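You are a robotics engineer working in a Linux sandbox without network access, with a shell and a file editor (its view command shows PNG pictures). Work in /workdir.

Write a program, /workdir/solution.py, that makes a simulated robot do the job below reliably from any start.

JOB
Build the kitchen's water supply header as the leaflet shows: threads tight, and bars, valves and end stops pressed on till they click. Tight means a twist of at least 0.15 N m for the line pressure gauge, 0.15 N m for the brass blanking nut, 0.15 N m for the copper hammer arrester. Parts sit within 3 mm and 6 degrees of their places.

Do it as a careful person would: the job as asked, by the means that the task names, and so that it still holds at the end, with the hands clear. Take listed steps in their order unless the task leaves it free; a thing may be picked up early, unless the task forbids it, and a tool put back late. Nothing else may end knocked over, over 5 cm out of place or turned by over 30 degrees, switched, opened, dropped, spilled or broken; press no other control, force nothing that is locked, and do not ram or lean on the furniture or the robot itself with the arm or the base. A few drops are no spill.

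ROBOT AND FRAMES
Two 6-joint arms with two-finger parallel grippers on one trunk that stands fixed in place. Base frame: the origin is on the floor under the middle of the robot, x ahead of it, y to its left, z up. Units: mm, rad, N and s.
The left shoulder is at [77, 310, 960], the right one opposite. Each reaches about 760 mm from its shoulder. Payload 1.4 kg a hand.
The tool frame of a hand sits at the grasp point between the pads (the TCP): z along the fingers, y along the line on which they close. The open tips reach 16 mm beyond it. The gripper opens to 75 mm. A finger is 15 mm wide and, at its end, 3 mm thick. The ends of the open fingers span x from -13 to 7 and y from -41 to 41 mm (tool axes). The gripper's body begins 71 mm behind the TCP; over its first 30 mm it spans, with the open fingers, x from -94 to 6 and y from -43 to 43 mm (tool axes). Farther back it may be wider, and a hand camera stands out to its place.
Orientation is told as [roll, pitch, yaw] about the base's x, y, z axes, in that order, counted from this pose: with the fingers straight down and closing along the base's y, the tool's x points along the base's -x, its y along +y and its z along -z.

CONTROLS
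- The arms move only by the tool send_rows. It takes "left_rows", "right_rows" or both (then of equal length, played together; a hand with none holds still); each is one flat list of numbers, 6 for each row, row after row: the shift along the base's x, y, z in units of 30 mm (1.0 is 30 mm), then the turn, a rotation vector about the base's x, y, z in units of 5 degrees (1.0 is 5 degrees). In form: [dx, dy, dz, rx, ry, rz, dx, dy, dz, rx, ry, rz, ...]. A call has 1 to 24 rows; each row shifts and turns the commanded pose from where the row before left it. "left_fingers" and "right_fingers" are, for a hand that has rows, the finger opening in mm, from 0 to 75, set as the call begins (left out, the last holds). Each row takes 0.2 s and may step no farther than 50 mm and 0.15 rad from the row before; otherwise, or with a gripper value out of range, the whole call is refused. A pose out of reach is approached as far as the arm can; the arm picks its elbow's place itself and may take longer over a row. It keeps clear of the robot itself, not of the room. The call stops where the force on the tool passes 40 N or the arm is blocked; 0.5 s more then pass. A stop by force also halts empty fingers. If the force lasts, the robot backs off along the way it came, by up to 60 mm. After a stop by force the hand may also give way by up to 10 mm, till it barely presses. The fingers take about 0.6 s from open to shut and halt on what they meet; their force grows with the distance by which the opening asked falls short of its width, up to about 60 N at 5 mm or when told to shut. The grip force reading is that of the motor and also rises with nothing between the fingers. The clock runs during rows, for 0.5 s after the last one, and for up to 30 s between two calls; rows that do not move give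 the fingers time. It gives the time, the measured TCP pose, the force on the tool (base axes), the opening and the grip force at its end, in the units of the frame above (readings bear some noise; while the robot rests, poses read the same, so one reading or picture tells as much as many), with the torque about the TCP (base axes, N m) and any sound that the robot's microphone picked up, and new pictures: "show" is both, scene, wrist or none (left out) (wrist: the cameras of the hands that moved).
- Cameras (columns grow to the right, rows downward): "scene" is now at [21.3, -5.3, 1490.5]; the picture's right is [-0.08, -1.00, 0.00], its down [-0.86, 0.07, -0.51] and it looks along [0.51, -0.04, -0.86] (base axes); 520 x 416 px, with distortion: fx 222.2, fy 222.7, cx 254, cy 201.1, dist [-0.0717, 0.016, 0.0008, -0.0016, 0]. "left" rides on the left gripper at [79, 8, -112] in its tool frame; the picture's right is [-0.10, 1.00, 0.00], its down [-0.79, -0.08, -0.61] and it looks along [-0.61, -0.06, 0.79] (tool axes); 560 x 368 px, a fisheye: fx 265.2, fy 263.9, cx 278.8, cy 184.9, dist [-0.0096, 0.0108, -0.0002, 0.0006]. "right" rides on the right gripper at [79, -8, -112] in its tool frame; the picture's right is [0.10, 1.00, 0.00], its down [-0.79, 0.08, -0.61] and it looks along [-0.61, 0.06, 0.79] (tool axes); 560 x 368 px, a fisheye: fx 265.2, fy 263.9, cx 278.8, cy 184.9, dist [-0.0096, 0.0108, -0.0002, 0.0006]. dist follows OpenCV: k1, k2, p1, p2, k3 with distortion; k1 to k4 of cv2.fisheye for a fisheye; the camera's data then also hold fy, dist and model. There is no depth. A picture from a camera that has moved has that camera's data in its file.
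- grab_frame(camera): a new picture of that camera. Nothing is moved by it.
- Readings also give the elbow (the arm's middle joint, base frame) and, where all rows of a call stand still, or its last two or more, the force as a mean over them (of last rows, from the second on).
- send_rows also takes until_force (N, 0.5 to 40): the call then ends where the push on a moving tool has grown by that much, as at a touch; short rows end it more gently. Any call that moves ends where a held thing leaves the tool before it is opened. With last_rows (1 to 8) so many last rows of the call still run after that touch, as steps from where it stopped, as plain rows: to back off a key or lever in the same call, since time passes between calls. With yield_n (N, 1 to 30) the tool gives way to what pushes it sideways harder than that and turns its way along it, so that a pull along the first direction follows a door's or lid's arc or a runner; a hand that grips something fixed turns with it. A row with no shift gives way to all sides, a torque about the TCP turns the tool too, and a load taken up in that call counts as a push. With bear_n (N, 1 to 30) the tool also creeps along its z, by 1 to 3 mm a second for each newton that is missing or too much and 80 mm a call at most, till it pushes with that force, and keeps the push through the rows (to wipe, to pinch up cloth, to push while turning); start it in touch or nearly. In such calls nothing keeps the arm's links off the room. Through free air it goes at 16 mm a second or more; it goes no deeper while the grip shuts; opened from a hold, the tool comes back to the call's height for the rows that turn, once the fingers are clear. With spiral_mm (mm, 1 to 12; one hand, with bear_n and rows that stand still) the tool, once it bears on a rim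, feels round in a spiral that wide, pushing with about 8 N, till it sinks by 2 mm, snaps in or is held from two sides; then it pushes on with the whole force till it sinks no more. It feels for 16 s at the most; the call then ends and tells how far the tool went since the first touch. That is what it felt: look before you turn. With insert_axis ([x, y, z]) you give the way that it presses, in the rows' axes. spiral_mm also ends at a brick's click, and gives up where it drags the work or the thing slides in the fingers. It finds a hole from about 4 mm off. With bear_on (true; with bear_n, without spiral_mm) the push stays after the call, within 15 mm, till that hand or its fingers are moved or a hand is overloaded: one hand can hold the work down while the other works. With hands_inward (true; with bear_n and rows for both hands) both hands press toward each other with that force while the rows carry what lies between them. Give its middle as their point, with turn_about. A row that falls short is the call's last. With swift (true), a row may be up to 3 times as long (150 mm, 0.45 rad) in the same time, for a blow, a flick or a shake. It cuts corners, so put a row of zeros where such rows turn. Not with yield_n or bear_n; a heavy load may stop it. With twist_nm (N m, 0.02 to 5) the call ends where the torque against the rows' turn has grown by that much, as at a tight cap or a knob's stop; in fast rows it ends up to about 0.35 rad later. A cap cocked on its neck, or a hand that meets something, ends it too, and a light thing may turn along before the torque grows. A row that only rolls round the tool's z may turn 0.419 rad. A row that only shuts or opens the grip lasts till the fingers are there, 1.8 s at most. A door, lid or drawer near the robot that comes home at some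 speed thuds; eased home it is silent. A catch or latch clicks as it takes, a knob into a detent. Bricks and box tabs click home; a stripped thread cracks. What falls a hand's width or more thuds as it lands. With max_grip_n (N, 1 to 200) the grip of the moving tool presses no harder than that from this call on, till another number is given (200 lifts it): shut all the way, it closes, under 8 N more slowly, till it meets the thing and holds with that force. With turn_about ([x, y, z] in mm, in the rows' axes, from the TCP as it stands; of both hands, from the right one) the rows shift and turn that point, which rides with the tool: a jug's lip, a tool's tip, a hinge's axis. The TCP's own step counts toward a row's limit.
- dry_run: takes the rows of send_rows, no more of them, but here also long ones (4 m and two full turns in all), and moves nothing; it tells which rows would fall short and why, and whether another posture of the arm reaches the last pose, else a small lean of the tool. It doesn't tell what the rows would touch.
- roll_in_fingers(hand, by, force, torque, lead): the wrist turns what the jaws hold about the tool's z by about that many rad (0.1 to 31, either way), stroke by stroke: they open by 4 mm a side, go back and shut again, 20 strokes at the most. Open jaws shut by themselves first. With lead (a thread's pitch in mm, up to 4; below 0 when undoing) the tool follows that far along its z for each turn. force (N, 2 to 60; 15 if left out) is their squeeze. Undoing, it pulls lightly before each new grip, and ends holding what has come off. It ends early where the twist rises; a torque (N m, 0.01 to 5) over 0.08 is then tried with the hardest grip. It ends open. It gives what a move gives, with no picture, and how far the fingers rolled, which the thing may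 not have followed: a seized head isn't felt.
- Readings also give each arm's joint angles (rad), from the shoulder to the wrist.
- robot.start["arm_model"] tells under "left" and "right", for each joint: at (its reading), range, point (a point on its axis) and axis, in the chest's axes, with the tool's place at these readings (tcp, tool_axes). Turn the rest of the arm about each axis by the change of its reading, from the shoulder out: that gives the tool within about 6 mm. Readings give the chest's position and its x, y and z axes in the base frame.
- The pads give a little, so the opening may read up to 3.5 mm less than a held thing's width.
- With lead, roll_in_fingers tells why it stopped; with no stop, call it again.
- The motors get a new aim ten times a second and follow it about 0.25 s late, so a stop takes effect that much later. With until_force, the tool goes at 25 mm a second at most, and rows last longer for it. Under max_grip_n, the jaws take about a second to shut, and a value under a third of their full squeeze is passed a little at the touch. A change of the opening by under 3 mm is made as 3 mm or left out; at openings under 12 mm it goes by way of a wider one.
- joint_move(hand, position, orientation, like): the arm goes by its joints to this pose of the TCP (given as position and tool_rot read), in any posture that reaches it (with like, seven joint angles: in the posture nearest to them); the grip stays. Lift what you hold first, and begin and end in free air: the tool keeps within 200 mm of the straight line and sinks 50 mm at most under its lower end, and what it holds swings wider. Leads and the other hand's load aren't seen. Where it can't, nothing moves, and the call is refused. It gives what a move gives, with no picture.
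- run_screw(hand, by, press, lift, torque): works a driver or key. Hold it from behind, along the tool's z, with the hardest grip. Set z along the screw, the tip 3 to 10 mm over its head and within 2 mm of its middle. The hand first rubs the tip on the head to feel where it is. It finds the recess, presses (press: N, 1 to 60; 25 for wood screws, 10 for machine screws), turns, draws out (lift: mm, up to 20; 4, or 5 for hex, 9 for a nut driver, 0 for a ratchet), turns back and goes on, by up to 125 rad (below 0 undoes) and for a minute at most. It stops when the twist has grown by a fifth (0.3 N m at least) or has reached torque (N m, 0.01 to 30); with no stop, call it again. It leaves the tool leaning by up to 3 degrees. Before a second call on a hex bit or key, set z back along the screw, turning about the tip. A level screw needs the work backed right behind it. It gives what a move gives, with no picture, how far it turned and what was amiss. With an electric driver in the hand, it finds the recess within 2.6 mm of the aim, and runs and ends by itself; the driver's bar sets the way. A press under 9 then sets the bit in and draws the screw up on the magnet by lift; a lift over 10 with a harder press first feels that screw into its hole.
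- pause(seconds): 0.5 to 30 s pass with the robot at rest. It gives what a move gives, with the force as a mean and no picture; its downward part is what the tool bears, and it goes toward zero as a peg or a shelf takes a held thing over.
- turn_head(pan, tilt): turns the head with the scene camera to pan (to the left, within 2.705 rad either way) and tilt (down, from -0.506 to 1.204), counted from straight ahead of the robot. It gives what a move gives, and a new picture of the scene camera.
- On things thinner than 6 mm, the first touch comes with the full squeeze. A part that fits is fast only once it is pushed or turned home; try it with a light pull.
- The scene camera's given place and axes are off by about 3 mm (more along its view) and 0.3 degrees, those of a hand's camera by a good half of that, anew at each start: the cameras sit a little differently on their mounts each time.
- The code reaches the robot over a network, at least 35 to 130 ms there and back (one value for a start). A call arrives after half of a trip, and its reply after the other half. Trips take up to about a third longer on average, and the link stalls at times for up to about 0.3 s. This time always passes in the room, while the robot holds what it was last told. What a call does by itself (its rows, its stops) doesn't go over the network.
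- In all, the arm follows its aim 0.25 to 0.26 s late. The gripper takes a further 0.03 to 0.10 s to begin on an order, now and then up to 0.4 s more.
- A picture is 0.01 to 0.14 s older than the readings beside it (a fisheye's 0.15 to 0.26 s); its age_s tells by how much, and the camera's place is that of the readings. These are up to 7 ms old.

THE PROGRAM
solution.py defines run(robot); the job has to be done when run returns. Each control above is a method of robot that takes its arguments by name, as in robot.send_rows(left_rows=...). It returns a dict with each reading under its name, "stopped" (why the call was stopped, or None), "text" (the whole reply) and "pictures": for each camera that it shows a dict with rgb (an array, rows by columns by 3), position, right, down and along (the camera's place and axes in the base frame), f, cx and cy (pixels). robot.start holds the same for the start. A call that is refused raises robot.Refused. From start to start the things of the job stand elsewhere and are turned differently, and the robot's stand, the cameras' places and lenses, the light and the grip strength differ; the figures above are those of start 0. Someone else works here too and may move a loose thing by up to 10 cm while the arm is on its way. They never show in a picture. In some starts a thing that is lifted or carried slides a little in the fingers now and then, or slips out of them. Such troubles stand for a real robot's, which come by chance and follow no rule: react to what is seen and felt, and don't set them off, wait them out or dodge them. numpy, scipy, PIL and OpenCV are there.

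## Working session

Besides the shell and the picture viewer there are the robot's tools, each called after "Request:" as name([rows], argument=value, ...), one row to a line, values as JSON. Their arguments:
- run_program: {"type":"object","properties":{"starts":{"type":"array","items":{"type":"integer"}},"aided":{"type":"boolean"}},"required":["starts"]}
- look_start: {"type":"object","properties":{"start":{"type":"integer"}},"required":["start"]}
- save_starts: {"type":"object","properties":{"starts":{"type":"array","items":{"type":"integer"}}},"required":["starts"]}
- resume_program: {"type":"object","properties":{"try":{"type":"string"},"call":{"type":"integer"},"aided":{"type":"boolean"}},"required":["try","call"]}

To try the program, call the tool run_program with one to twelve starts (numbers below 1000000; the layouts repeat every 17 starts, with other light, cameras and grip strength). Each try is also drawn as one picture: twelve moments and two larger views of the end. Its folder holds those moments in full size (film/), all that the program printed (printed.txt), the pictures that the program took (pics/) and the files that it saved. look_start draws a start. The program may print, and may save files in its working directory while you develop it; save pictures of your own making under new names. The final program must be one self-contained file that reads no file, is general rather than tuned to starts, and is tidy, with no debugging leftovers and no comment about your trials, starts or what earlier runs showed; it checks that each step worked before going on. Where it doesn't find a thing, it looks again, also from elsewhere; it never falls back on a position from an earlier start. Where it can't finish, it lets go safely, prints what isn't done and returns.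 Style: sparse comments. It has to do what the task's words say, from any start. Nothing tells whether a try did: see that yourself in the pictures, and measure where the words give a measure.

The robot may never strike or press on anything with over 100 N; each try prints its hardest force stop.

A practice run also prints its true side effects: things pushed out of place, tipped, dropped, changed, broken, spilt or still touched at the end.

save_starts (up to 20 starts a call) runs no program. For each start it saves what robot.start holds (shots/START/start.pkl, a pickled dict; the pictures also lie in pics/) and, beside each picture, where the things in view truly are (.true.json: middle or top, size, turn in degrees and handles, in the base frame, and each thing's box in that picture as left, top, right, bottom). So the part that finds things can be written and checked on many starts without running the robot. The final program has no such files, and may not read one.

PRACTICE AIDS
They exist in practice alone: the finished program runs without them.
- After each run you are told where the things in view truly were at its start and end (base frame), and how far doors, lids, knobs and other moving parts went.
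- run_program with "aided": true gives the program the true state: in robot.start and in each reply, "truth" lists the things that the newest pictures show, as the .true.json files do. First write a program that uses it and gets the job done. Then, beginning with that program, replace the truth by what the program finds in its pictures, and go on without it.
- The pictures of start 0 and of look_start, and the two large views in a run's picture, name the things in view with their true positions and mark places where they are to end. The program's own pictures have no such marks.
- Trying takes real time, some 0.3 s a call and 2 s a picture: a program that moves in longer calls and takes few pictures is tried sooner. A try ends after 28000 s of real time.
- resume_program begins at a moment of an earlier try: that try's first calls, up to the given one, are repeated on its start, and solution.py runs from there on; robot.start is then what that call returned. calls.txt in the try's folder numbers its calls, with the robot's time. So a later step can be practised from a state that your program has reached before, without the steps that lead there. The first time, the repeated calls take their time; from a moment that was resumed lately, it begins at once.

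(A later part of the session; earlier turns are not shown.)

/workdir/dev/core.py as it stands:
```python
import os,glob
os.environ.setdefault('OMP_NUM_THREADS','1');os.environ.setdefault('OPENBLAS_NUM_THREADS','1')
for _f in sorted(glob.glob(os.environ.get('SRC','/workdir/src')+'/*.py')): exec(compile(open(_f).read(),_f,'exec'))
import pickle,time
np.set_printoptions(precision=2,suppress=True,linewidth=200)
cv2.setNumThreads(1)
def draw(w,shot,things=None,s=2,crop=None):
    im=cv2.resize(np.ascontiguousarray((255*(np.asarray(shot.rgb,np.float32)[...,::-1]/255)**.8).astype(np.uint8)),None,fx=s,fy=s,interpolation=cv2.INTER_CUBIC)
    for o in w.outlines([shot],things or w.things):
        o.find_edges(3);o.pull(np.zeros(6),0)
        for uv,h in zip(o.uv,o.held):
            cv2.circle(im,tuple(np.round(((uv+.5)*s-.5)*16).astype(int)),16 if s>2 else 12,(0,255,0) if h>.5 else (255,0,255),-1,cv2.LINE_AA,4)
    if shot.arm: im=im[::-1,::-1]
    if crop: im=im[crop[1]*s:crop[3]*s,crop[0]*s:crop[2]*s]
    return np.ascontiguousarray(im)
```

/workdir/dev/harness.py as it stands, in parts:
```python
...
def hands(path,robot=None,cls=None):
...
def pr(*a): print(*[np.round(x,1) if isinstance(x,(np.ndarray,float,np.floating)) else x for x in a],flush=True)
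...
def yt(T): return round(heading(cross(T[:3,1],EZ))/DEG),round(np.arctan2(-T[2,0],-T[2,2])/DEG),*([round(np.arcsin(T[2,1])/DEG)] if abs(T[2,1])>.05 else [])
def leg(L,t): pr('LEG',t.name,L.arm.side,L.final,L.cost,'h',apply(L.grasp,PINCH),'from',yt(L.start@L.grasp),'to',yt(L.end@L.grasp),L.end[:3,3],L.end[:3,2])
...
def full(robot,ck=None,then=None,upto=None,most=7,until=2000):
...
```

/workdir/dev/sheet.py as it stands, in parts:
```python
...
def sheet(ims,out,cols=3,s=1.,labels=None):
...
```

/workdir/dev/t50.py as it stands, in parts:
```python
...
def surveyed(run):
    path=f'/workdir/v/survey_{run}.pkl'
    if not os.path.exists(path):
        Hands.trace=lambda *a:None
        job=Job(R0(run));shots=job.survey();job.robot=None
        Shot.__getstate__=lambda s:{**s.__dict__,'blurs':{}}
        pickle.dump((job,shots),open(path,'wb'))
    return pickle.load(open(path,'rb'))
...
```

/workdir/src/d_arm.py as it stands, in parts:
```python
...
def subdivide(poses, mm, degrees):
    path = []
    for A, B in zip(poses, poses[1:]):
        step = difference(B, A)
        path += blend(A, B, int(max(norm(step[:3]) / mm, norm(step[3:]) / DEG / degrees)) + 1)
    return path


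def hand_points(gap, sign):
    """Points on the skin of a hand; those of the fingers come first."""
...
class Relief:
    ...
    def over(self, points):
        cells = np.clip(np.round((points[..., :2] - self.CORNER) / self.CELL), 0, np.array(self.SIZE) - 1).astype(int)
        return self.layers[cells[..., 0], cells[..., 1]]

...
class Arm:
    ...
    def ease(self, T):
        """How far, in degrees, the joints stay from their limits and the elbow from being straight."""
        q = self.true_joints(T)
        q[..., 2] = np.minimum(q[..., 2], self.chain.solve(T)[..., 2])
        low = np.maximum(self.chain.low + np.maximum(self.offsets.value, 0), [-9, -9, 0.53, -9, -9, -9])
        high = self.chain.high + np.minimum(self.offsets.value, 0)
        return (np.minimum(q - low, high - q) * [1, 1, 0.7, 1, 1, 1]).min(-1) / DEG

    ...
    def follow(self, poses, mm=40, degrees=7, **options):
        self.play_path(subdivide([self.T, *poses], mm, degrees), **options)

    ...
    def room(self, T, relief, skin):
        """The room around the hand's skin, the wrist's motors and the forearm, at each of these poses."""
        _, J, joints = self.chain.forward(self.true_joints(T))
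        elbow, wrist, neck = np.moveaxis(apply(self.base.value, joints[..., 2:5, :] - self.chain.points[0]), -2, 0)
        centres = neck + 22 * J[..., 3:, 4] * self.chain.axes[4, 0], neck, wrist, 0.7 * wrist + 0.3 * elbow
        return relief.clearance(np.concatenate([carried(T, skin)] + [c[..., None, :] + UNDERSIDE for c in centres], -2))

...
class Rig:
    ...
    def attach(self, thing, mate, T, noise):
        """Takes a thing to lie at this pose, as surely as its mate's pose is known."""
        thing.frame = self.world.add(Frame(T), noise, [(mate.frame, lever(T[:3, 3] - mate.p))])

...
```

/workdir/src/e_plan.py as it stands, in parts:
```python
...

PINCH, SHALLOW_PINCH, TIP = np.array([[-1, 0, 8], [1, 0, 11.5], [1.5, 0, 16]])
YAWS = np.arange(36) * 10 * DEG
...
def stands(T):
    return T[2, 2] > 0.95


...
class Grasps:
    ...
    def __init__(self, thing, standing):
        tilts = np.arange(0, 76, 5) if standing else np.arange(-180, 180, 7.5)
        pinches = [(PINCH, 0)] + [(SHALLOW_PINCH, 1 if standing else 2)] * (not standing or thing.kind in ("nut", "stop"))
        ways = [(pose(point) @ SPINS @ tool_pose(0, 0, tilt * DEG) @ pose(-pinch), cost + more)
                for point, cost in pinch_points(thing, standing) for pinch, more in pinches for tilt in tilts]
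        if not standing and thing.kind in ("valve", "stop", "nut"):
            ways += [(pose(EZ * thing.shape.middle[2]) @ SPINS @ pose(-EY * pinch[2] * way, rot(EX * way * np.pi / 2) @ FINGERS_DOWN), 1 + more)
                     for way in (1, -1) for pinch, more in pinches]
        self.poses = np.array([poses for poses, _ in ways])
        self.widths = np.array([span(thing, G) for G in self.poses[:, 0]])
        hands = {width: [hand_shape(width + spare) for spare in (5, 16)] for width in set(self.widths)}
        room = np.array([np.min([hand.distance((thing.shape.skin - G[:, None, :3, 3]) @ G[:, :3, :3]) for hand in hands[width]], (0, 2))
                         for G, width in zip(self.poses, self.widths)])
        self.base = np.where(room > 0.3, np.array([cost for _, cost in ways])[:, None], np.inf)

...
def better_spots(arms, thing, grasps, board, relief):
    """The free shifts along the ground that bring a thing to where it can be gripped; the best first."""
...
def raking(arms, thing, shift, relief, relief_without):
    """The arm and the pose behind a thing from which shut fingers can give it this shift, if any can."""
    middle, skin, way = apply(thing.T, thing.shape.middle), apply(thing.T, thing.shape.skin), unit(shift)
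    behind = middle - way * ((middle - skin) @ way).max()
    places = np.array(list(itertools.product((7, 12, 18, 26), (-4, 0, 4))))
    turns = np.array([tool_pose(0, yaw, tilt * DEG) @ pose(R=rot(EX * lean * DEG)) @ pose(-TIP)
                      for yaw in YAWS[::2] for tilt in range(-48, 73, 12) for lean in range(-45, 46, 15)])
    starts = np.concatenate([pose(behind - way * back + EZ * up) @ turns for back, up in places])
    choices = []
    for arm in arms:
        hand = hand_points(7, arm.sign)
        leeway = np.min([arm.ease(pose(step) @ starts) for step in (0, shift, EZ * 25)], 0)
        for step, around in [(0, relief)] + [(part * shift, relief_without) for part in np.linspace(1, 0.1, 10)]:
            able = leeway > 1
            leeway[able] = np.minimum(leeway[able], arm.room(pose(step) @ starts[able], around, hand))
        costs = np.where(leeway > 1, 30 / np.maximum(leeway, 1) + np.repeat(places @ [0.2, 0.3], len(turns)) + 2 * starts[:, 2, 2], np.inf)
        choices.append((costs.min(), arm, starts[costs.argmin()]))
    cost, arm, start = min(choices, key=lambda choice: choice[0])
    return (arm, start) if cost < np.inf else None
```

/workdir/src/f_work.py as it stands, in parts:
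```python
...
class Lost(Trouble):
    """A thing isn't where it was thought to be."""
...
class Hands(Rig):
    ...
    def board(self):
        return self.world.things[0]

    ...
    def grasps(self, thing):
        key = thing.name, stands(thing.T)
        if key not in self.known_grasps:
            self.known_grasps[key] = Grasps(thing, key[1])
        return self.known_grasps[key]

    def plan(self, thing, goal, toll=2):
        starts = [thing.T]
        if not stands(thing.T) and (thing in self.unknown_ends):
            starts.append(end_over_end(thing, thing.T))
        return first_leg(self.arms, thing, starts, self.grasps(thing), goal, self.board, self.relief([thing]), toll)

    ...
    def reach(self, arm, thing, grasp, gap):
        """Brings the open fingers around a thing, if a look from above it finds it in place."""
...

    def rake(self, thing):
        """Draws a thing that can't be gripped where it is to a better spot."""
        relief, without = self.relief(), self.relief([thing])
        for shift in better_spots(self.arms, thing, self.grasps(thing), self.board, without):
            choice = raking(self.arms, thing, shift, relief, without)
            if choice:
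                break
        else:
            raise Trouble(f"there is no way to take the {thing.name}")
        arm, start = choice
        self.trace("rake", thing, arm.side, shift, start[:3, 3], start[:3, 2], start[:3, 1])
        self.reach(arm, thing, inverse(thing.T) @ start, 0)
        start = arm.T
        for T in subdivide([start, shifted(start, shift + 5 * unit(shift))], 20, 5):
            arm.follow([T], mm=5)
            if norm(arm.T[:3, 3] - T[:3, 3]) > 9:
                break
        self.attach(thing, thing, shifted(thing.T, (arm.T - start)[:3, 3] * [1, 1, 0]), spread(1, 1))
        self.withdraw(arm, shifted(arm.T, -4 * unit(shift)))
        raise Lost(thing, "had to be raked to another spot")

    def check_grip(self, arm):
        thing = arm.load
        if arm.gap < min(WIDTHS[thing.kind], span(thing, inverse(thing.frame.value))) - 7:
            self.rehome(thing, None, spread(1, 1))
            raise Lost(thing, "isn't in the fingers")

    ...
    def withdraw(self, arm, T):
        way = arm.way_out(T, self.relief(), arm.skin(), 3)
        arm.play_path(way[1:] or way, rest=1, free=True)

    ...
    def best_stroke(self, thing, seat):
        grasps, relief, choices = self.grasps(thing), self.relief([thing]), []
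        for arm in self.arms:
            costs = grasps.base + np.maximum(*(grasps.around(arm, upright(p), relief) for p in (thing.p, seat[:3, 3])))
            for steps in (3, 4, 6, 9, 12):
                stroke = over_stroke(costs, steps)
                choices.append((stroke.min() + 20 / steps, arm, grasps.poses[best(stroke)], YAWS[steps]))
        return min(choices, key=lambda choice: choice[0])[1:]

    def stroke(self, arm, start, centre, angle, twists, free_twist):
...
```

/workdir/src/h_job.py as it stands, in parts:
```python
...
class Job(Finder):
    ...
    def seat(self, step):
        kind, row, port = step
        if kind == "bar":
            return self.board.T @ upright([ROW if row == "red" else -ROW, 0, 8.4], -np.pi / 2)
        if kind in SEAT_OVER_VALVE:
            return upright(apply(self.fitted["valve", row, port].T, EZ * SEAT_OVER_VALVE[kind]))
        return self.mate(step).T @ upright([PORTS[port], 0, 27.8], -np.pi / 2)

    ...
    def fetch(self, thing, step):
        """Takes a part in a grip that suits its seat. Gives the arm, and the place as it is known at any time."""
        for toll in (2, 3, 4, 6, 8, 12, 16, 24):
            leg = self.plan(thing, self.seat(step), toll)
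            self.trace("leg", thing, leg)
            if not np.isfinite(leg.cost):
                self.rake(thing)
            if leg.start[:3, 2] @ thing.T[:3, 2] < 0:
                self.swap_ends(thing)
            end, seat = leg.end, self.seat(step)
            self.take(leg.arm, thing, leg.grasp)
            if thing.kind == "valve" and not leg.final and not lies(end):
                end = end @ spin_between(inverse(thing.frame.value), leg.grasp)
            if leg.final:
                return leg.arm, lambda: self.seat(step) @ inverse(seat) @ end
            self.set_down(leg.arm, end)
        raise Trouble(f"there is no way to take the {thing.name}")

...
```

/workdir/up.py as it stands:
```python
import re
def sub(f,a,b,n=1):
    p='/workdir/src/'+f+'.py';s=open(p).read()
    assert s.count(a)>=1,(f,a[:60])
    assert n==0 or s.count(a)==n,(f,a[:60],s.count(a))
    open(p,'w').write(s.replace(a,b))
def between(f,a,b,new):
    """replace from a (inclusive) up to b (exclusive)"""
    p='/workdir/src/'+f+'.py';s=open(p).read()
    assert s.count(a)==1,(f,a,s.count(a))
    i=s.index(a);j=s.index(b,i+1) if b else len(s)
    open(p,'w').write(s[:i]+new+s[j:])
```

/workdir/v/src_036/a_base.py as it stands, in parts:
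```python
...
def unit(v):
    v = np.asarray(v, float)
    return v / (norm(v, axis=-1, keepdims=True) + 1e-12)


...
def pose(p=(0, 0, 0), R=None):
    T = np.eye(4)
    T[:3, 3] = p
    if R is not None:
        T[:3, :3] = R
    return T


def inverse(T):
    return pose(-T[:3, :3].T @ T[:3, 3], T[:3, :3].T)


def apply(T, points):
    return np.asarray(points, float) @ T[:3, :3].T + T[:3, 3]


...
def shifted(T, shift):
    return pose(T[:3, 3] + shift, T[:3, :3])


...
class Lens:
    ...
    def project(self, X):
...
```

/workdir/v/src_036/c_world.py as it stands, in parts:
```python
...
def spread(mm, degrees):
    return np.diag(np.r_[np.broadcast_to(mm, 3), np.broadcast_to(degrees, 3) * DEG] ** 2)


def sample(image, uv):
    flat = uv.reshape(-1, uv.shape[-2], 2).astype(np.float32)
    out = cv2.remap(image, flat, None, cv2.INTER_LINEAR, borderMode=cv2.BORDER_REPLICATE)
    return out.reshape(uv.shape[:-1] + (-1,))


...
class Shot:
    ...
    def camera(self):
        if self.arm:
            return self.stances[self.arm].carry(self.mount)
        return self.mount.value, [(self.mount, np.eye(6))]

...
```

View /workdir/v/a.png

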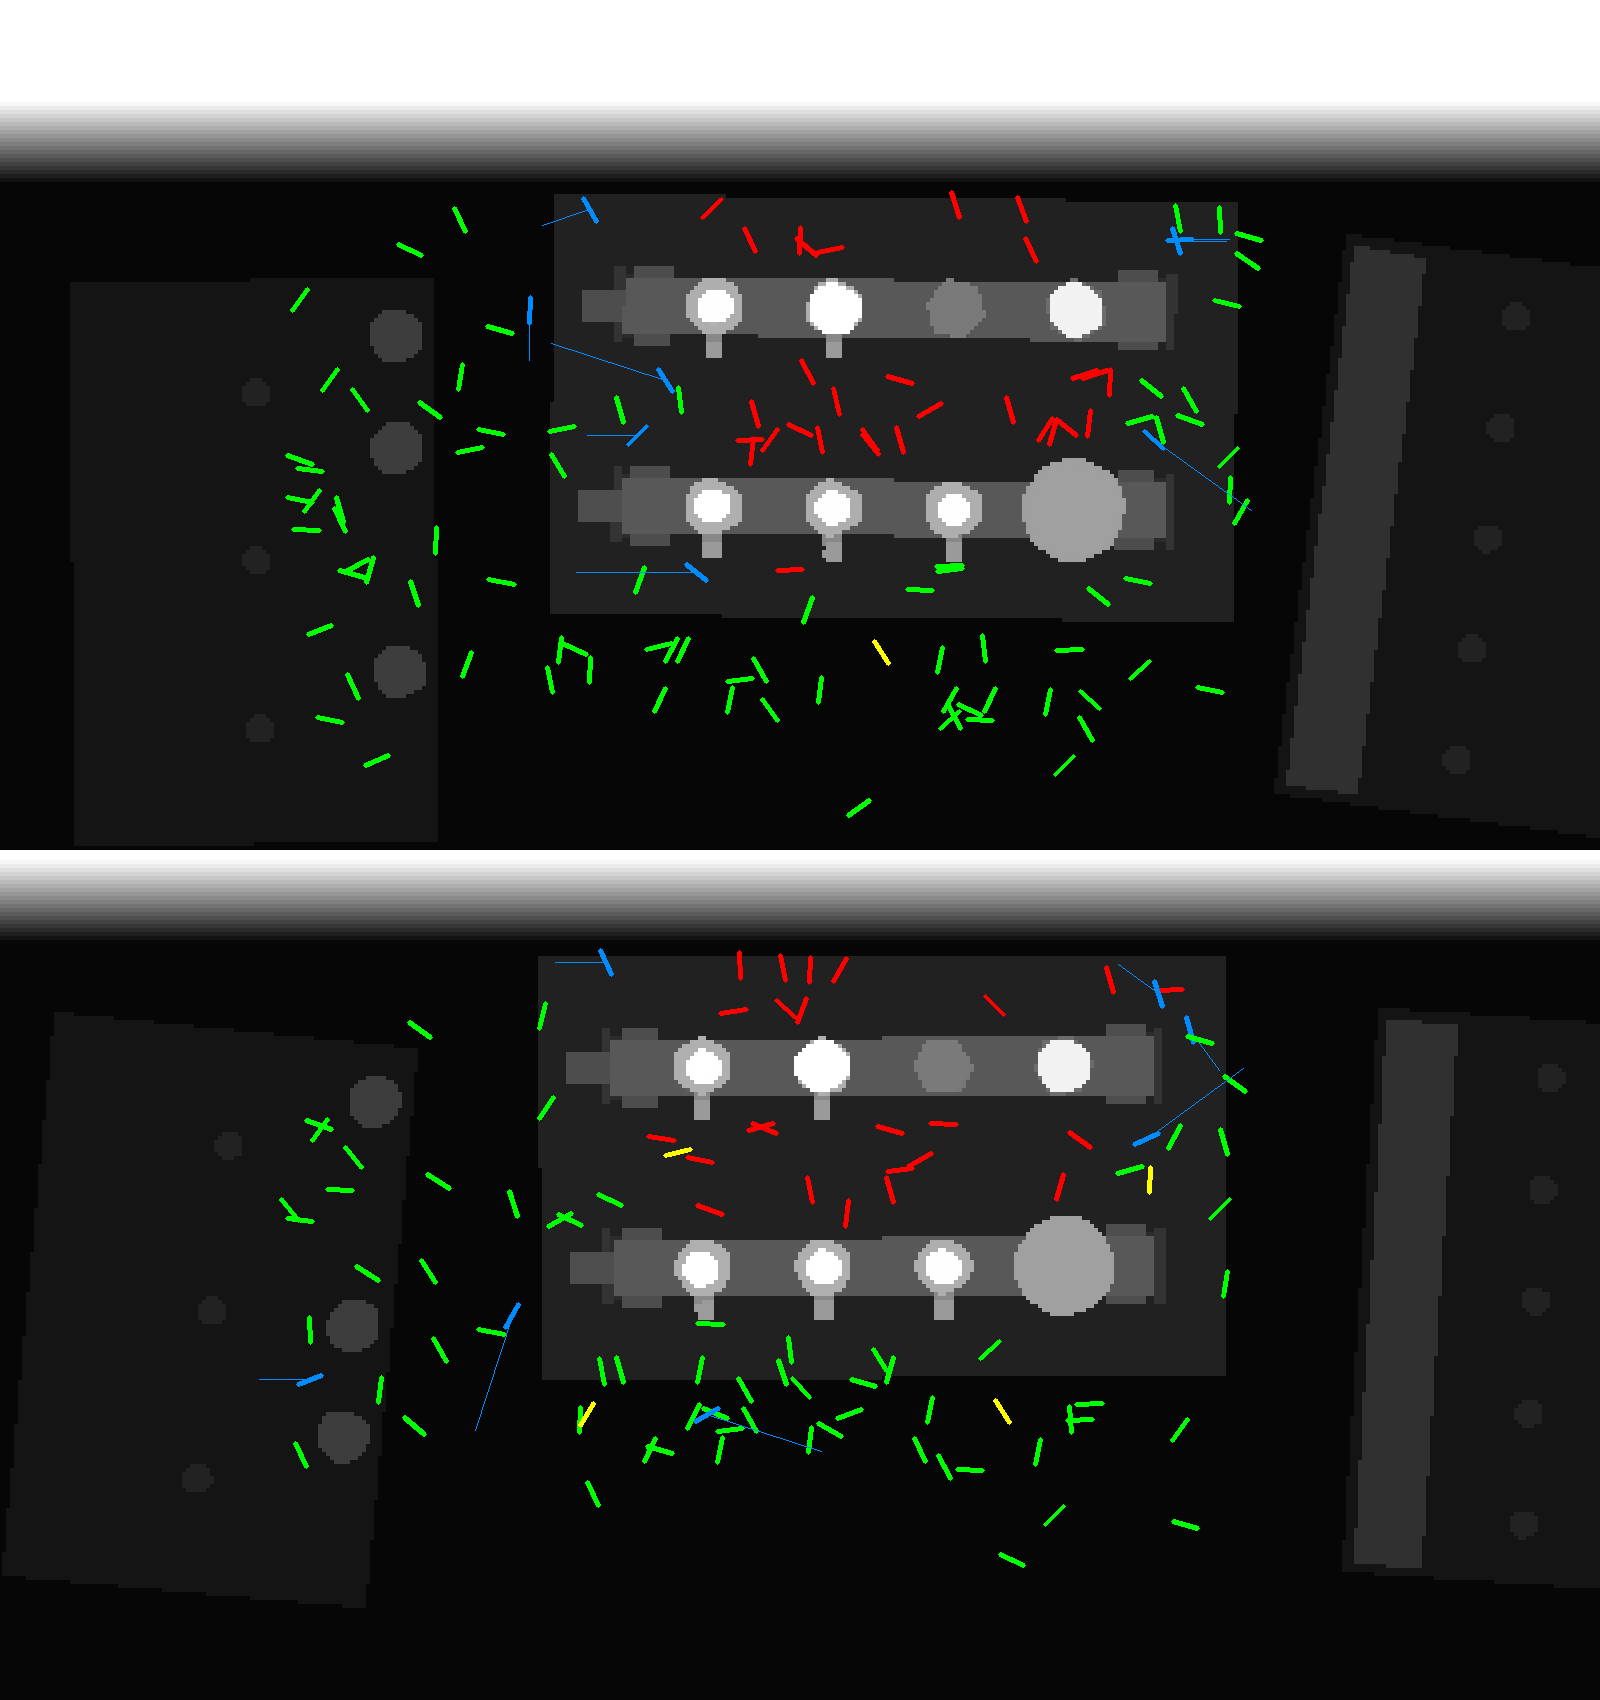

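```bash
cd /workdir; python3 - <<'E'
from up import *
between('f_work','    def rake(self, thing):','    def check_grip','''    def rake(self, thing):
        """Draws a thing that is hard to grip where it is to a better spot, if there is a way to."""
        relief, without = self.relief(), self.relief([thing])
        for shift in better_spots(self.arms, thing, self.grasps(thing), self.board, without):
            cost, arm, start = raking(self.arms, thing, shift, relief, without)
            if cost == np.inf:
                continue
            self.trace("rake", thing, arm.side, cost, shift, start[:3, 3], start[:3, 2], start[:3, 1])
            self.reach(arm, thing, inverse(thing.T) @ start, 0)
            start = arm.T
            for T in subdivide([start, shifted(start, shift + 5 * unit(shift))], 20, 5):
                arm.follow([T], mm=5)
                if norm(arm.T[:3, 3] - T[:3, 3]) > 9:
                    break
            self.attach(thing, thing, shifted(thing.T, (arm.T - start)[:3, 3] * [1, 1, 0]), spread(1, 1))
            self.withdraw(arm, shifted(arm.T, -4 * unit(shift)))
            raise Lost(thing, "had to be raked to another spot")

''')
sub('e_plan','''    cost, arm, start = min(choices, key=lambda choice: choice[0])
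    return (arm, start) if cost < np.inf else None
''','''    return min(choices, key=lambda choice: choice[0])
''')
sub('e_plan','"""The arm and the pose behind a thing from which shut fingers can give it this shift, if any can."""','"""The cost, the arm and the pose behind a thing from which shut fingers best give it this shift."""')
sub('h_job','''            if not np.isfinite(leg.cost):
                self.rake(thing)
''','''            if leg.cost > 70:
                self.rake(thing)
            if leg.cost == np.inf:
                break
''')
E
cd dev; cat > t56.py <<'E'
from harness import *
for ck in('036_start163/ck_18.pkl','/workdir/v/ck141.pkl'):
    job=hands(ck);t=[t for t in job.parts if t.kind=='stop' and not stands(t.T)][0];R=job.relief([t]);R2=job.relief();t0=time.time()
    S=better_spots(job.arms,t,job.grasps(t),job.board,R);pr(t.p,job.board.p,len(S),time.time()-t0)
    for s in S[:5]:
        c,a,T=raking(job.arms,t,s,R2,R);pr(s,c,a.side,apply(T,TIP),yt(T),a.ease(T),time.time()-t0)
E
python3 t56.py; cat mock.py | head -70
```

```text
[602.8 231.5 751.4] [541.1  49.  757.1] 6 0.3
[-23.8   7.7   0. ] inf left [611.1 225.9 747.6] (-37, -58, 28) -36.8 0.6
[-57.1  18.5   0. ] inf left [611.1 225.9 747.6] (-37, -58, 28) -36.8 0.8
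[-25.   0.   0.] 9.0 left [622.  232.8 747.6] (-94, 25, 14) 13.9 1.1
[-20.2  14.7   0. ] inf left [609.6 218.5 747.6] (-37, -58, 28) -37.0 1.3
[-60.   0.   0.] 9.0 left [622.  232.8 747.6] (-94, 25, 14) 13.9 1.6
[643.4 308.5 751.5] [535.5 104.  757.1] 6 0.3
[-60.   0.   0.] inf left [662.7 295.5 747.6] (-37, -58, 28) -33.6 0.5
[-20.2  14.7   0. ] inf left [661.8 282.2 747.6] (-37, -58, 28) -34.0 0.6
[-115.    0.    0.] inf left [662.7 295.5 747.6] (-37, -58, 28) -33.6 0.8
[-23.8   7.7   0. ] inf left [664.1 288.8 747.6] (-37, -58, 28) -33.8 1.0
[-25.   0.   0.] inf left [662.7 295.5 747.6] (-37, -58, 28) -33.6 1.2
"""Smoke test: a robot that follows its aim exactly, pictures that always agree."""
from harness import *
class Mock:
    class Refused(Exception):pass
    def __init__(s,job):s.job=job;s.n=0;s.t=0;s.aim={a:a.aim for a in job.arms};s.gap={a:a.gap for a in job.arms}
    def send_rows(s,**k):
        s.n+=1;r=dict(text='',stopped=None)
        for a in s.job.arms:
            if a.side+'_rows' in k:
                rows=np.reshape(k[a.side+'_rows'],(-1,6));assert 0<len(rows)<=24;s.t+=.2*len(rows)+.6
                for x in rows*np.r_[[30]*3,[5*DEG]*3]:s.aim[a]=nudged(s.aim[a],x)
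                if a.side+'_fingers' in k:s.gap[a]=k[a.side+'_fingers'] or WIDTHS[min(job.parts,key=lambda t:norm(apply(t.T,t.shape.middle)-a.T[:3,3])).kind]
                if a.wrench[2]<-13 and a.load and a.load.kind!='pipe':r['text']='heard: snap'
                T=s.aim[a]
                if a.wrench[2]<0 and a.wrench[2]>=-4.5 and a.load and a.load.kind=='bar':T=s.aim[a]
                r.update({a.side+'_position':T[:3,3],a.side+'_tool_rot':Rotation.from_matrix(T[:3,:3]@FINGERS_DOWN).as_euler('xyz'),a.side+'_finger_gap':s.gap[a],a.side+'_wrist_force':np.zeros(3),a.side+'_ft_torque':[0,0,.6]})
        return r
job=hands(sys.argv[1]);job.robot=Mock(job);job.parts=[t for t in job.world.things if t.kind not in FLATS];job.fitted={}
blank=pickle.load(open('/workdir/shots/0/start.pkl','rb'))['pictures']
def shoot(s,arm):
    s.robot.n+=1;s.robot.t+=1.1;return Shot({**blank[arm.side],'rgb':np.zeros((368,560,3),np.uint8)},arm.mount,arm,{a:a.stance for a in s.arms})
Job.shoot=shoot;sp=Job.spot
Job.spot=lambda s,*a:sp(s,*a) or True
Hands.shown=lambda *a:None
tr=Hands.trace
Hands.trace=lambda s,tag,*a:None if tag in('save','turn') else tr(s,tag,*a)
ip=Job.in_place;Job.in_place=lambda s,*a:ip(s,*a) or True
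tq=Arm.torques;Arm.torques=lambda s,J,T,w:0*tq(s,J,T,0*w);Arm.SAG=Arm.SAG*0
de=Job.descend;cnt=[0]
def descend(s,arm,T):
    cnt[0]+=1;de(s,arm,shifted(T,-EZ*(7 if cnt[0]%3 else -1)))
Job.descend=descend
cr=Arm.creep;Arm.creep=lambda s,*a,**k:cr(s,*a,**k) or cnt[0]!=4 or bool(s.barred)
Job.find_lever=lambda *a:None
job.build()
```

```bash
cd /workdir/dev; cat > t57.py <<'E'
from t50 import *
from sheet import sheet
ims=[]
for f in sorted(glob.glob('/workdir/v/survey_*'))[2:]:
    run=f[18:-4];job,shots=surveyed(run);B=job.board.p
    x,y=np.meshgrid(np.arange(230,60,-1.),np.arange(520,-520,-1.),indexing='ij');P=np.stack([x+B[0],y+B[1],0*x+B[2]-18],-1)
    s=shots[0];X=apply(inverse(s.camera()[0]),P);im=sample(s.rgb,s.lens.project(X))[...,::-1].copy()
    im[230-112,::4]=(0,0,255);im[230-140,::4]=(0,255,0);ims.append(im)
sheet(ims,'/workdir/v/a.png',2,.9,['']*len(ims))
E
python3 t57.py
```

```text
(no output)
```

View /workdir/v/a.png

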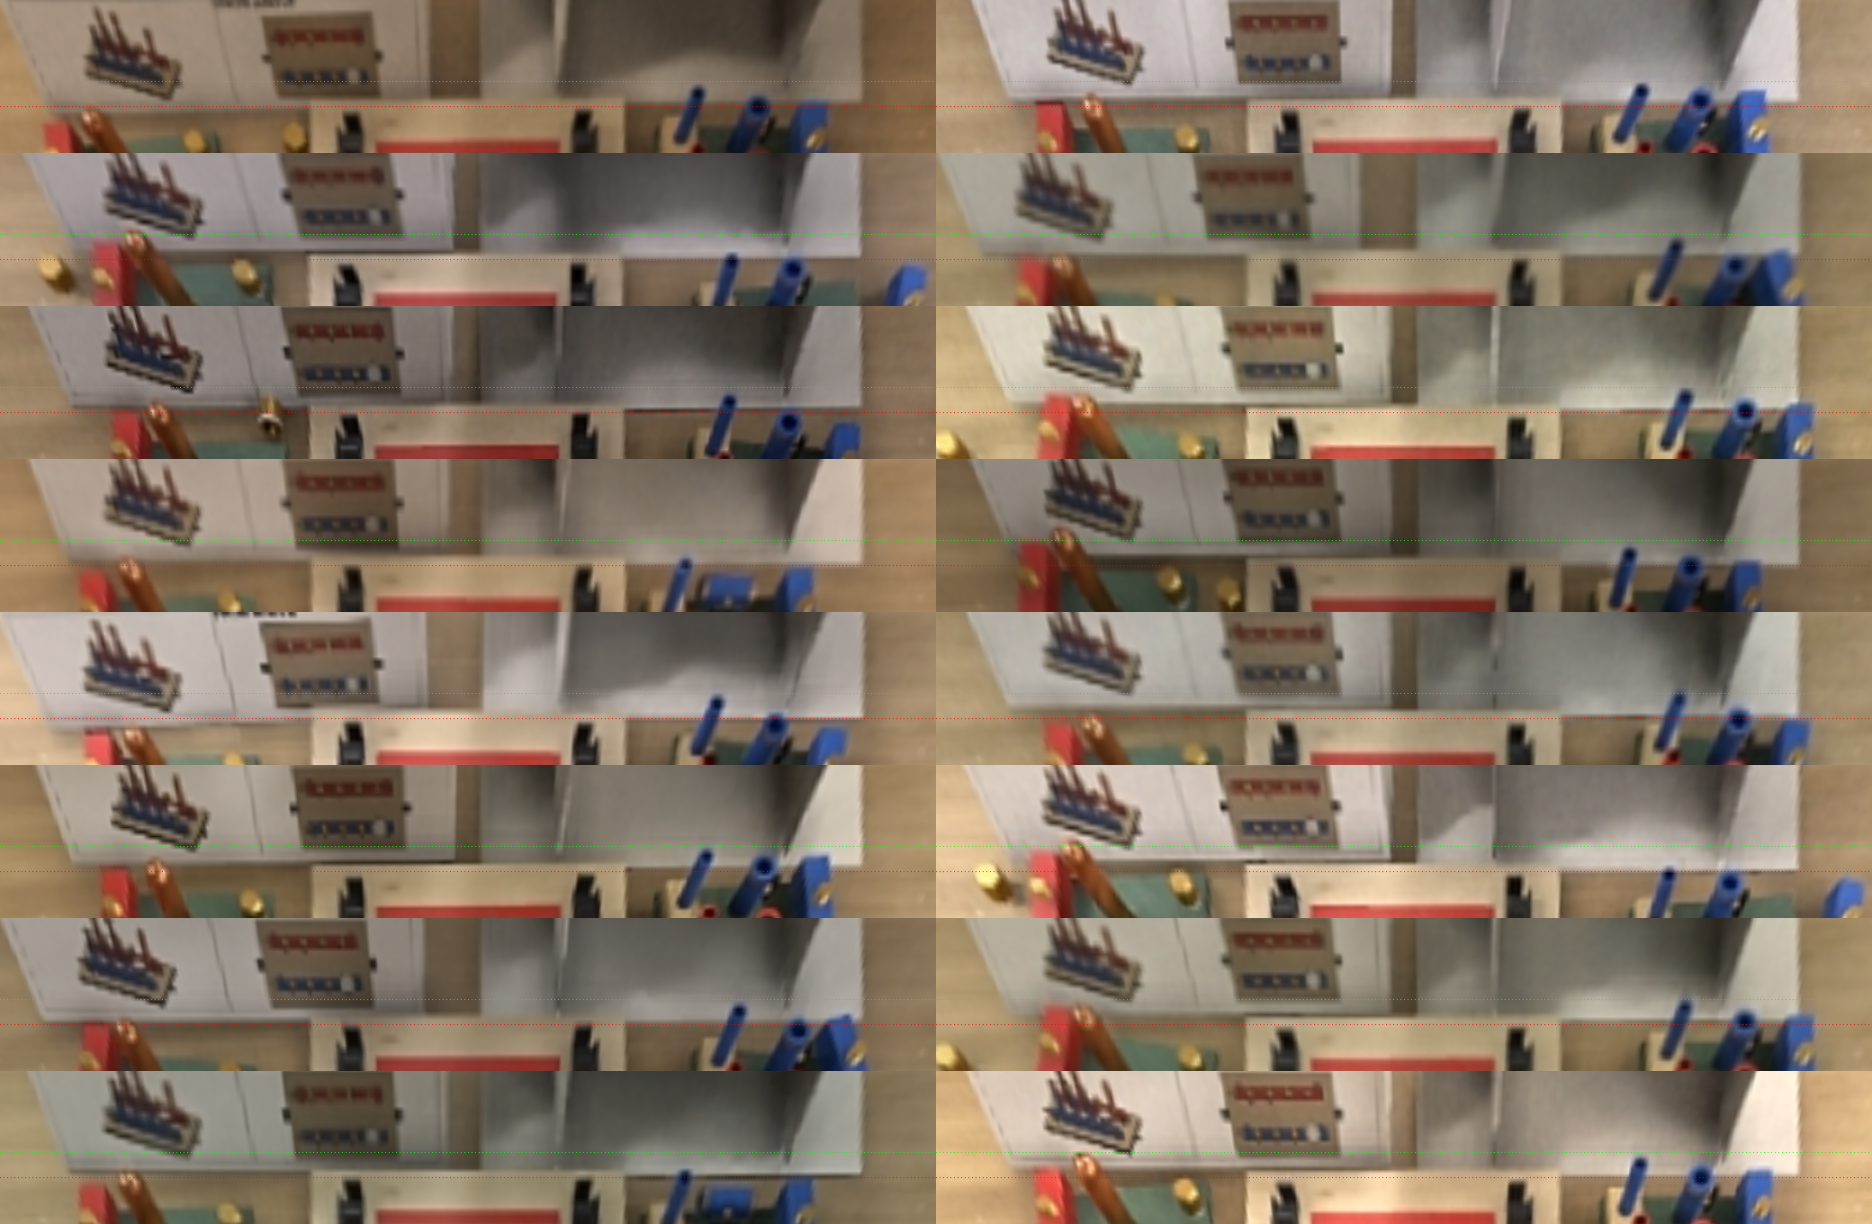

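```bash
cd /workdir; python3 - <<'E'
from up import *
sub('e_plan','PINCH, SHALLOW_PINCH, TIP = np.array([[-1, 0, 8], [1, 0, 11.5], [1.5, 0, 16]])','PINCH, SHALLOW_PINCH, TIP, NIP = np.array([[-1, 0, 8], [1, 0, 11.5], [1.5, 0, 16], [8, 0, 19]])')
sub('e_plan','''            ways += [(pose(EZ * thing.shape.middle[2]) @ SPINS @ pose(-EY * pinch[2] * way, rot(EX * way * np.pi / 2) @ FINGERS_DOWN), 1 + more)
                     for way in (1, -1) for pinch, more in pinches]''','''            ways += [(pose(EZ * thing.shape.middle[2]) @ SPINS @ pose(R=rot(EX * way * np.pi / 2) @ FINGERS_DOWN) @ pose(-pinch), 1 + more)
                     for way in (1, -1) for pinch, more in pinches + [(TIP, 6), (NIP, 12)]]''')
E
cd dev; cat > t40.py <<'E'
from harness import *
job=hands('/workdir/v/ck141.pkl');step=STEPS[15]
t=[t for t in job.parts if t.kind=='stop' and not stands(t.T)][0]
pr(job.board.p,t.p,t.T[:3,2],[x.p.round() for x in job.parts if x.kind=='stop'])
L=job.plan(t,job.seat(step));leg(L,t)
for x in job.parts:
    if x.kind=='stop' and x is not t:job.world.things.remove(x)
L=job.plan(t,job.seat(step));leg(L,t)
G=job.grasps(t);tools=t.T@G.poses;tilt=np.arccos(-tools[...,2,2]);lean=abs(tools[...,2,1]);ok=(tilt<76*DEG)&(lean<.45)&np.isfinite(G.base)
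a=job.left;R=job.relief([t])
for n,i in zip(*np.nonzero(ok)):
    T=tools[n,i];e=a.ease(T)
    if e>0:
        P=apply(T,hand_points(G.widths[n]+7,1));c=np.minimum(P[:,2:]-R.over(P),R.ROOMS).max(-1)
        if c.min()>-12:pr(yt(T),G.base[n,i],G.widths[n],'ease',e,a.ease(pose(EZ*35)@T),'room',a.room(T,R,hand_points(G.widths[n]+7,1)),c.min(),P[c.argmin()])
E
python3 t40.py | cut -c1-200
```

```text
[535.5 104.  757.1] [643.4 308.5 751.5] [ 0. -1.  0.] [array([383., 332., 749.]), array([439., 334., 749.]), array([643., 308., 751.]), array([551., 337., 749.]), array([607., 339., 749.])]
LEG stop left False 23.4 h [  0.2 -14.2  13. ] from (0, 44) to (-60, 20) [396.7 -49.5 751.4] [-0.9 -0.5  0. ]
LEG stop left False 23.4 h [  0.2 -14.2  13. ] from (0, 44) to (-60, 20) [396.7 -49.5 751.4] [-0.9 -0.5  0. ]
(0, 44) 3.0 25.9 ease 38.0 37.5 room -8.5 -8.5 [638.1 274.5 748.7]
(0, 54) 3.0 25.9 ease 46.5 46.6 room -9.4 -9.4 [638.7 274.5 747.8]
(0, 44) 7.0 25.9 ease 38.7 38.1 room -4.9 -4.9 [635.4 274.5 752.3]
(0, 54) 7.0 25.9 ease 47.3 47.3 room -6.3 -6.3 [635.4 274.5 750.9]
(0, 44) 13.0 25.9 ease 37.9 37.2 room 1.8 1.8 [637.9 274.6 758.9]
(0, 54) 13.0 25.9 ease 47.0 47.0 room 0.7 0.7 [636.8 274.6 757.9]
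```

```bash
cd /workdir; grep -E "^ *(773|774|775) " runs/035_start141/calls.txt | cut -c1-100; grep -E "^ *(930|931) " runs/036_start163/calls.txt | cut -c1-100; cat > solution.py <<'E'
import sys; sys.path.insert(0,'/workdir/dev')
from harness import *
def run(robot): full(robot,'036_start163/ck_18.pkl',most=9,until=2600)
E
cd dev; python3 mock.py 025_start74/ck_stock.pkl 2>&1 | grep -E "Error|line|^[a-z]" | head
```

```text
773 1368.7 s send_rows
774 1368.8 s grab_frame
930 1579.8 s send_rows
931 1579.9 s grab_frame
something is in the way at the gauge
```

Request:
resume_program(try="036_start163", call=931)

```text
start 163: the program ran to its end; ended at 1786 s after 115 calls; force stops 0; side effects: none; picture: runs/037_start163/film.png
truly, at the start (base frame, mm): red test pipe middle [370.0, -233.0, 787.0], turned -90.0 degrees; red test pipe middle [538.0, -233.0, 787.0], turned -90.0 degrees; blue test pipe middle [426.0, -233.0, 787.0], turned -90.0 degrees; blue test pipe middle [594.0, -233.0, 787.0], turned -90.0 degrees; blue test pipe middle [482.0, -233.0, 787.0], turned -90.0 degrees; red header bar middle [495.0, 431.0, 773.0], turned -7.0 degrees; red push-fit valve middle [370.0, -305.0, 779.0], turned 0.0 degrees; brass end stop middle [366.0, 304.0, 763.0], turned -97.0 degrees; red push-fit valve middle [538.0, -305.0, 779.0], turned 0.0 degrees; brass end stop middle [533.0, 283.0, 763.0], turned -97.0 degrees; blue header bar middle [481.0, -371.0, 773.0], turned 0.0 degrees; blue push-fit valve middle [426.0, -305.0, 779.0], turned 0.0 degrees; brass end stop middle [422.0, 297.0, 763.0], turned -97.0 degrees; blue push-fit valve middle [594.0, -305.0, 779.0], turned 0.0 degrees; brass end stop middle [589.0, 276.0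, 763.0], turned -97.0 degrees; blue push-fit valve middle [482.0, -305.0, 779.0], turned 0.0 degrees
truly, at the end (base frame, mm): red test pipe middle [588.0, 80.0, 868.0], turned -56.0 degrees; red test pipe middle [589.0, 140.0, 868.0], turned -134.0 degrees; blue test pipe middle [488.0, 80.0, 868.0], turned -124.0 degrees; blue test pipe middle [488.0, 140.0, 868.0], turned -65.0 degrees; blue test pipe middle [488.0, 20.0, 868.0], turned -107.0 degrees; red header bar middle [588.0, 61.0, 789.0], turned -90.0 degrees; red push-fit valve middle [582.0, 140.0, 823.0], turned -91.0 degrees; brass end stop middle [488.0, 20.0, 900.0], turned 163.0 degrees; red push-fit valve middle [582.0, 80.0, 823.0], turned -90.0 degrees; brass end stop middle [488.0, 140.0, 900.0], turned 55.0 degrees; blue header bar middle [488.0, 61.0, 789.0], turned -90.0 degrees; blue push-fit valve middle [482.0, 20.0, 823.0], turned -90.0 degrees; brass end stop middle [488.0, 80.0, 900.0], turned 176.0 degrees; blue push-fit valve middle [482.0, 140.0, 823.0], turned -89.0 degrees; brass end stop middle [588.0, 80.0, 900.0], turned -147.0 degrees; blue push-fit valve middle [482.0, 80.0, 823.0], turned -90.0 degrees
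#937 the stop had to be raked to another spot
#948 the stop has to be taken another way
#957 the stop had to be raked to another spot
DONE 20 of 20 t 1786.3 cpu 25 real 198 MB 277
```

```bash
cd /workdir; cat runs/037_start163/log.txt | cut -c1-210 | head -70
```

```text
LEG stop left True inf h [ 0.  0. 13.] from (-87, -171, 89) to (0, -180) [491.6 138.3 887.2] [0. 0. 1.]
  #931 t=0 rake stop left 9.0 [-25.   0.   0.] [618.7 238.4 762.4] [ 0.2 -0.4 -0.9] [ 1.  -0.1  0.2]
  #933 look stop q [74] [602.8 231.6 751.2] [ 65.7 -71.7 -74. ]
!! #937 t=1594.3 Lost('the stop had to be raked to another spot')
the stop had to be raked to another spot
  #945 t=1611.4 examine stop [588.2 231.  752.1] [-1.   0.1 -0. ] 1 64 34 22
LEG stop left False 14.1 h [-2.6  3.1 13. ] from (87, -10) to (60, 0) [362.4  82.6 751.5] [-0.9  0.5  0. ]
  #948 look stop q [66] [587.9 230.5 751.3] [ 66.9 -69.9 -73.5]
!! #948 t=1623.3 Trouble('the stop has to be taken another way')
the stop has to be taken another way
LEG stop left True inf h [ 0.  0. 13.] from (-120, 154, 88) to (0, -180) [491.6 138.3 887.2] [0. 0. 1.]
  #948 t=1623.3 rake stop left 7.3 [-25.   0.   0.] [604.5 242.3 763.2] [ 0.1 -0.8 -0.6] [1.  0.  0.2]
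  #952 look stop q [63] [587.6 230.8 750.4] [ 59.9 -73.7 -70.5]
!! #957 t=1643.9 Lost('the stop had to be raked to another spot')
the stop had to be raked to another spot
  #964 t=1659.3 examine stop [579.1 231.  750.5] [-1.   0.   0.1] 1 65 44 33
LEG stop left False 19.3 h [-2.6  3.1 13. ] from (89, -16, 3) to (60, 0) [362.4  82.6 751.5] [-0.9  0.5  0. ]
  #967 look stop q [69] [579.  231.2 750.9] [ 63.7 -70.8 -66.9]
  #975 look stop q [69] [361.5  83.1 765.7] [ 63.1 -88.  -96.7] inhand [-3.6  1.9 12.8] (62, -128, 89)
  #981 look stop q [75] [364.3  84.8 751.5] [ 60.5 -89.  -99.7]
LEG stop right True 1.8 h [ 0.  0. 20.] from (148, -29) to (10, 60) [491.6 138.4 887.2] [0. 0. 1.]
  #985 look stop q [74] [364.9  84.2 751.7] [ 61.4 -88.4 -98.7]
  #993 look stop q [56, 54, 51] [493.2 138.9 923.8] [-0.1  0.9 89.9] inhand [ 0.2 -1.  20. ] (-80, 61)
  #993 look blue pipe q [64] [490.6 138.6 829.2] [ 1.9  2.6 90. ]
  #996 t=1722.6 lower stop 0 [-0.   0.2  0. ] [ 0.2 -0.  16.4 -0.1  0.   0. ]
  #997 look stop q [64] [491.8 138.5 904.5] [ 0.2  0.2 90. ] inhand [ 0.2 -0.9 20.1] (-80, 61)
  #997 t=1722.6 lower stop 0 [-0.   0.2  0. ] [ 0.2  0.1 17.4  0.   0.2 -0. ]
  #1000 look stop q [55, 55, 53] [491.2 140.1 924.8] [ 0.5  0.1 90. ] inhand [ 0.3 -1.8 20.3] (-80, 61)
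  #1000 look blue pipe q [65] [490.6 138.7 829.2] [ 1.8  2.6 90. ]
  #1003 t=1730.6 lower stop 1 [0.2 0.5 0. ] [ 0.1  2.7 16.9  0.1 -0.1  0.1]
  #1004 look stop q [67] [492.3 141.  904.6] [-0.2 -0.2 90.1] inhand [ 0.3 -1.4 20.2] (-80, 61)
  #1004 t=1730.6 lower stop 1 [0.2 0.5 0. ] [ 0.6  2.5 17.5  0.  -0.2  0.1]
  #1007 look stop q [52, 54, 53] [491.4 140.7 925.7] [ 0.1 -0.1 90. ] inhand [ 0.4 -2.  20.3] (-80, 61)
  #1007 look blue pipe q [63] [490.7 138.7 829.2] [ 1.5  2.5 90. ]
  #1010 t=1738.8 lower stop 2 [0.5 0.7 0. ] [-0.2  0.1 16.8 -0.2 -0.1  0.1]
  #1011 look stop q [68] [492.  138.8 904.5] [-0.4  0.1 90.2] inhand [ 0.3 -1.6 20.4] (-80, 61)
  #1011 t=1738.8 lower stop 2 [0.5 0.7 0. ] [ 0.3  0.3 17.4 -0.3 -0.2  0.2]
  #1014 look stop q [52, 54, 54] [492.3 139.6 927. ] [ 0.  -0.6 90.2] inhand [ 0.5 -2.2 20.4] (-80, 61)
  #1014 look blue pipe q [59] [490.9 138.3 829.3] [ 0.8  3.1 90. ]
  #1017 t=1746.8 lower stop 3 [0.6 1.2 0. ] [-0.2  1.9 16.5 -0.2 -0.1  0.2]
  #1018 look stop q [68] [492.8 139.9 904.6] [-0.3  0.1 90.2] inhand [ 0.3 -1.6 20.4] (-80, 61)
  #1018 t=1746.8 lower stop 3 [0.6 1.2 0. ] [ 1.2  1.4 17.5 -0.3 -0.1  0.2]
  #1021 look stop q [52, 54, 54] [492.2 141.7 924.9] [ 0.2 -0.2 90.2] inhand [ 0.5 -2.1 20.5] (-80, 61)
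  #1021 look blue pipe q [66] [490.8 138.8 829.2] [ 1.4  2.7 90. ]
  #1023 t=1753.8 lower stop 4 [1.3 1.  0. ] [ 2.1  1.5 17.2 -0.1 -0.1  0.4]
  #1024 look stop q [69] [494.2 140.  904.6] [-0.2  0.2 90.4] inhand [ 0.4 -1.5 20.5] (-80, 61)
  #1024 t=1753.8 lower stop 4 [1.3 1.  0. ] [ 2.5  1.5 17.5 -0.3 -0.   0.4]
  #1027 look stop q [52, 55, 55] [493.1 141.4 926.4] [ 0.2 -0.3 90.5] inhand [ 0.5 -2.  20.5] (-80, 61)
  #1027 look blue pipe q [65] [491.  138.7 829.2] [ 1.4  3.  90. ]
  #1030 t=1762.0 lower stop 5 [2.2 1.  0. ] [ 2.6  0.4 16.7 -0.  -0.1  0.2]
  #1031 look stop q [67] [494.7 139.1 904.7] [-0.6 -0.2 90.2] inhand [ 0.5 -1.5 20.4] (-80, 61)
  #1031 t=1762.0 lower stop 5 [2.2 1.  0. ] [ 3.   0.5 17.6 -0.2 -0.5  0.2]
  #1034 look stop q [55, 55, 56] [494.9 142.1 926.7] [-0.3 -0.5 90.5] inhand [ 0.2 -1.1 20.4] (-80, 61)
  #1034 look blue pipe q [64] [491.1 138.8 829.1] [ 1.6  3.1 90. ]
  #1036 t=1769.3 lower stop 6 [ 0.9 -0.   0. ] [-4.6 -2.9  0.6 -1.5  1.8  0.5]
  #1037 look stop q [64] [487.6 136.1 888.3] [-0.   2.2 90.4] inhand [ 0.1 -1.  20.6] (-80, 60)
  #1037 t=1769.3 lower stop 6 [ 0.9 -0.   0. ] [-4.  -2.5  1.2 -1.4  1.4  0.4]
  #1038 t=1771.6 press stop 4 [0.5 0.2 4.6] [-0.2  0.5  0.3 -0.1  0.1  0.1]
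  #1039 t=1773.1 press stop 9 [-5.1 -5.   8.5] [-0.7  1.  -1.1  0.1  0.2  0.2]
  #1040 t=1774.5 press stop 14 [-1.4 -1.1 14. ] [-1.6  0.7 -1.5 -0.   0.3  0.5]
  #1041  ['heard: snap']
  #1041 t=1776.1 press stop 19 [ 0.8  1.6 18.8] [-4.3  0.7 -4.4 -0.3  1.   0.7]
  #1045 look stop q [66] [491.2 138.5 886.7] [-0.3  0.7 90. ]
  #1045 look blue pipe q [55, 57] [491.5 138.9 829.9] [-0.2 -1.3 90. ]
  #1045 t=1780.5 check stop [-0.4 -0.1 -0.3] [-0.3  0.7 90. ]
== checkpoint 19 at call 1045 t=1780.5 cpu 25
```

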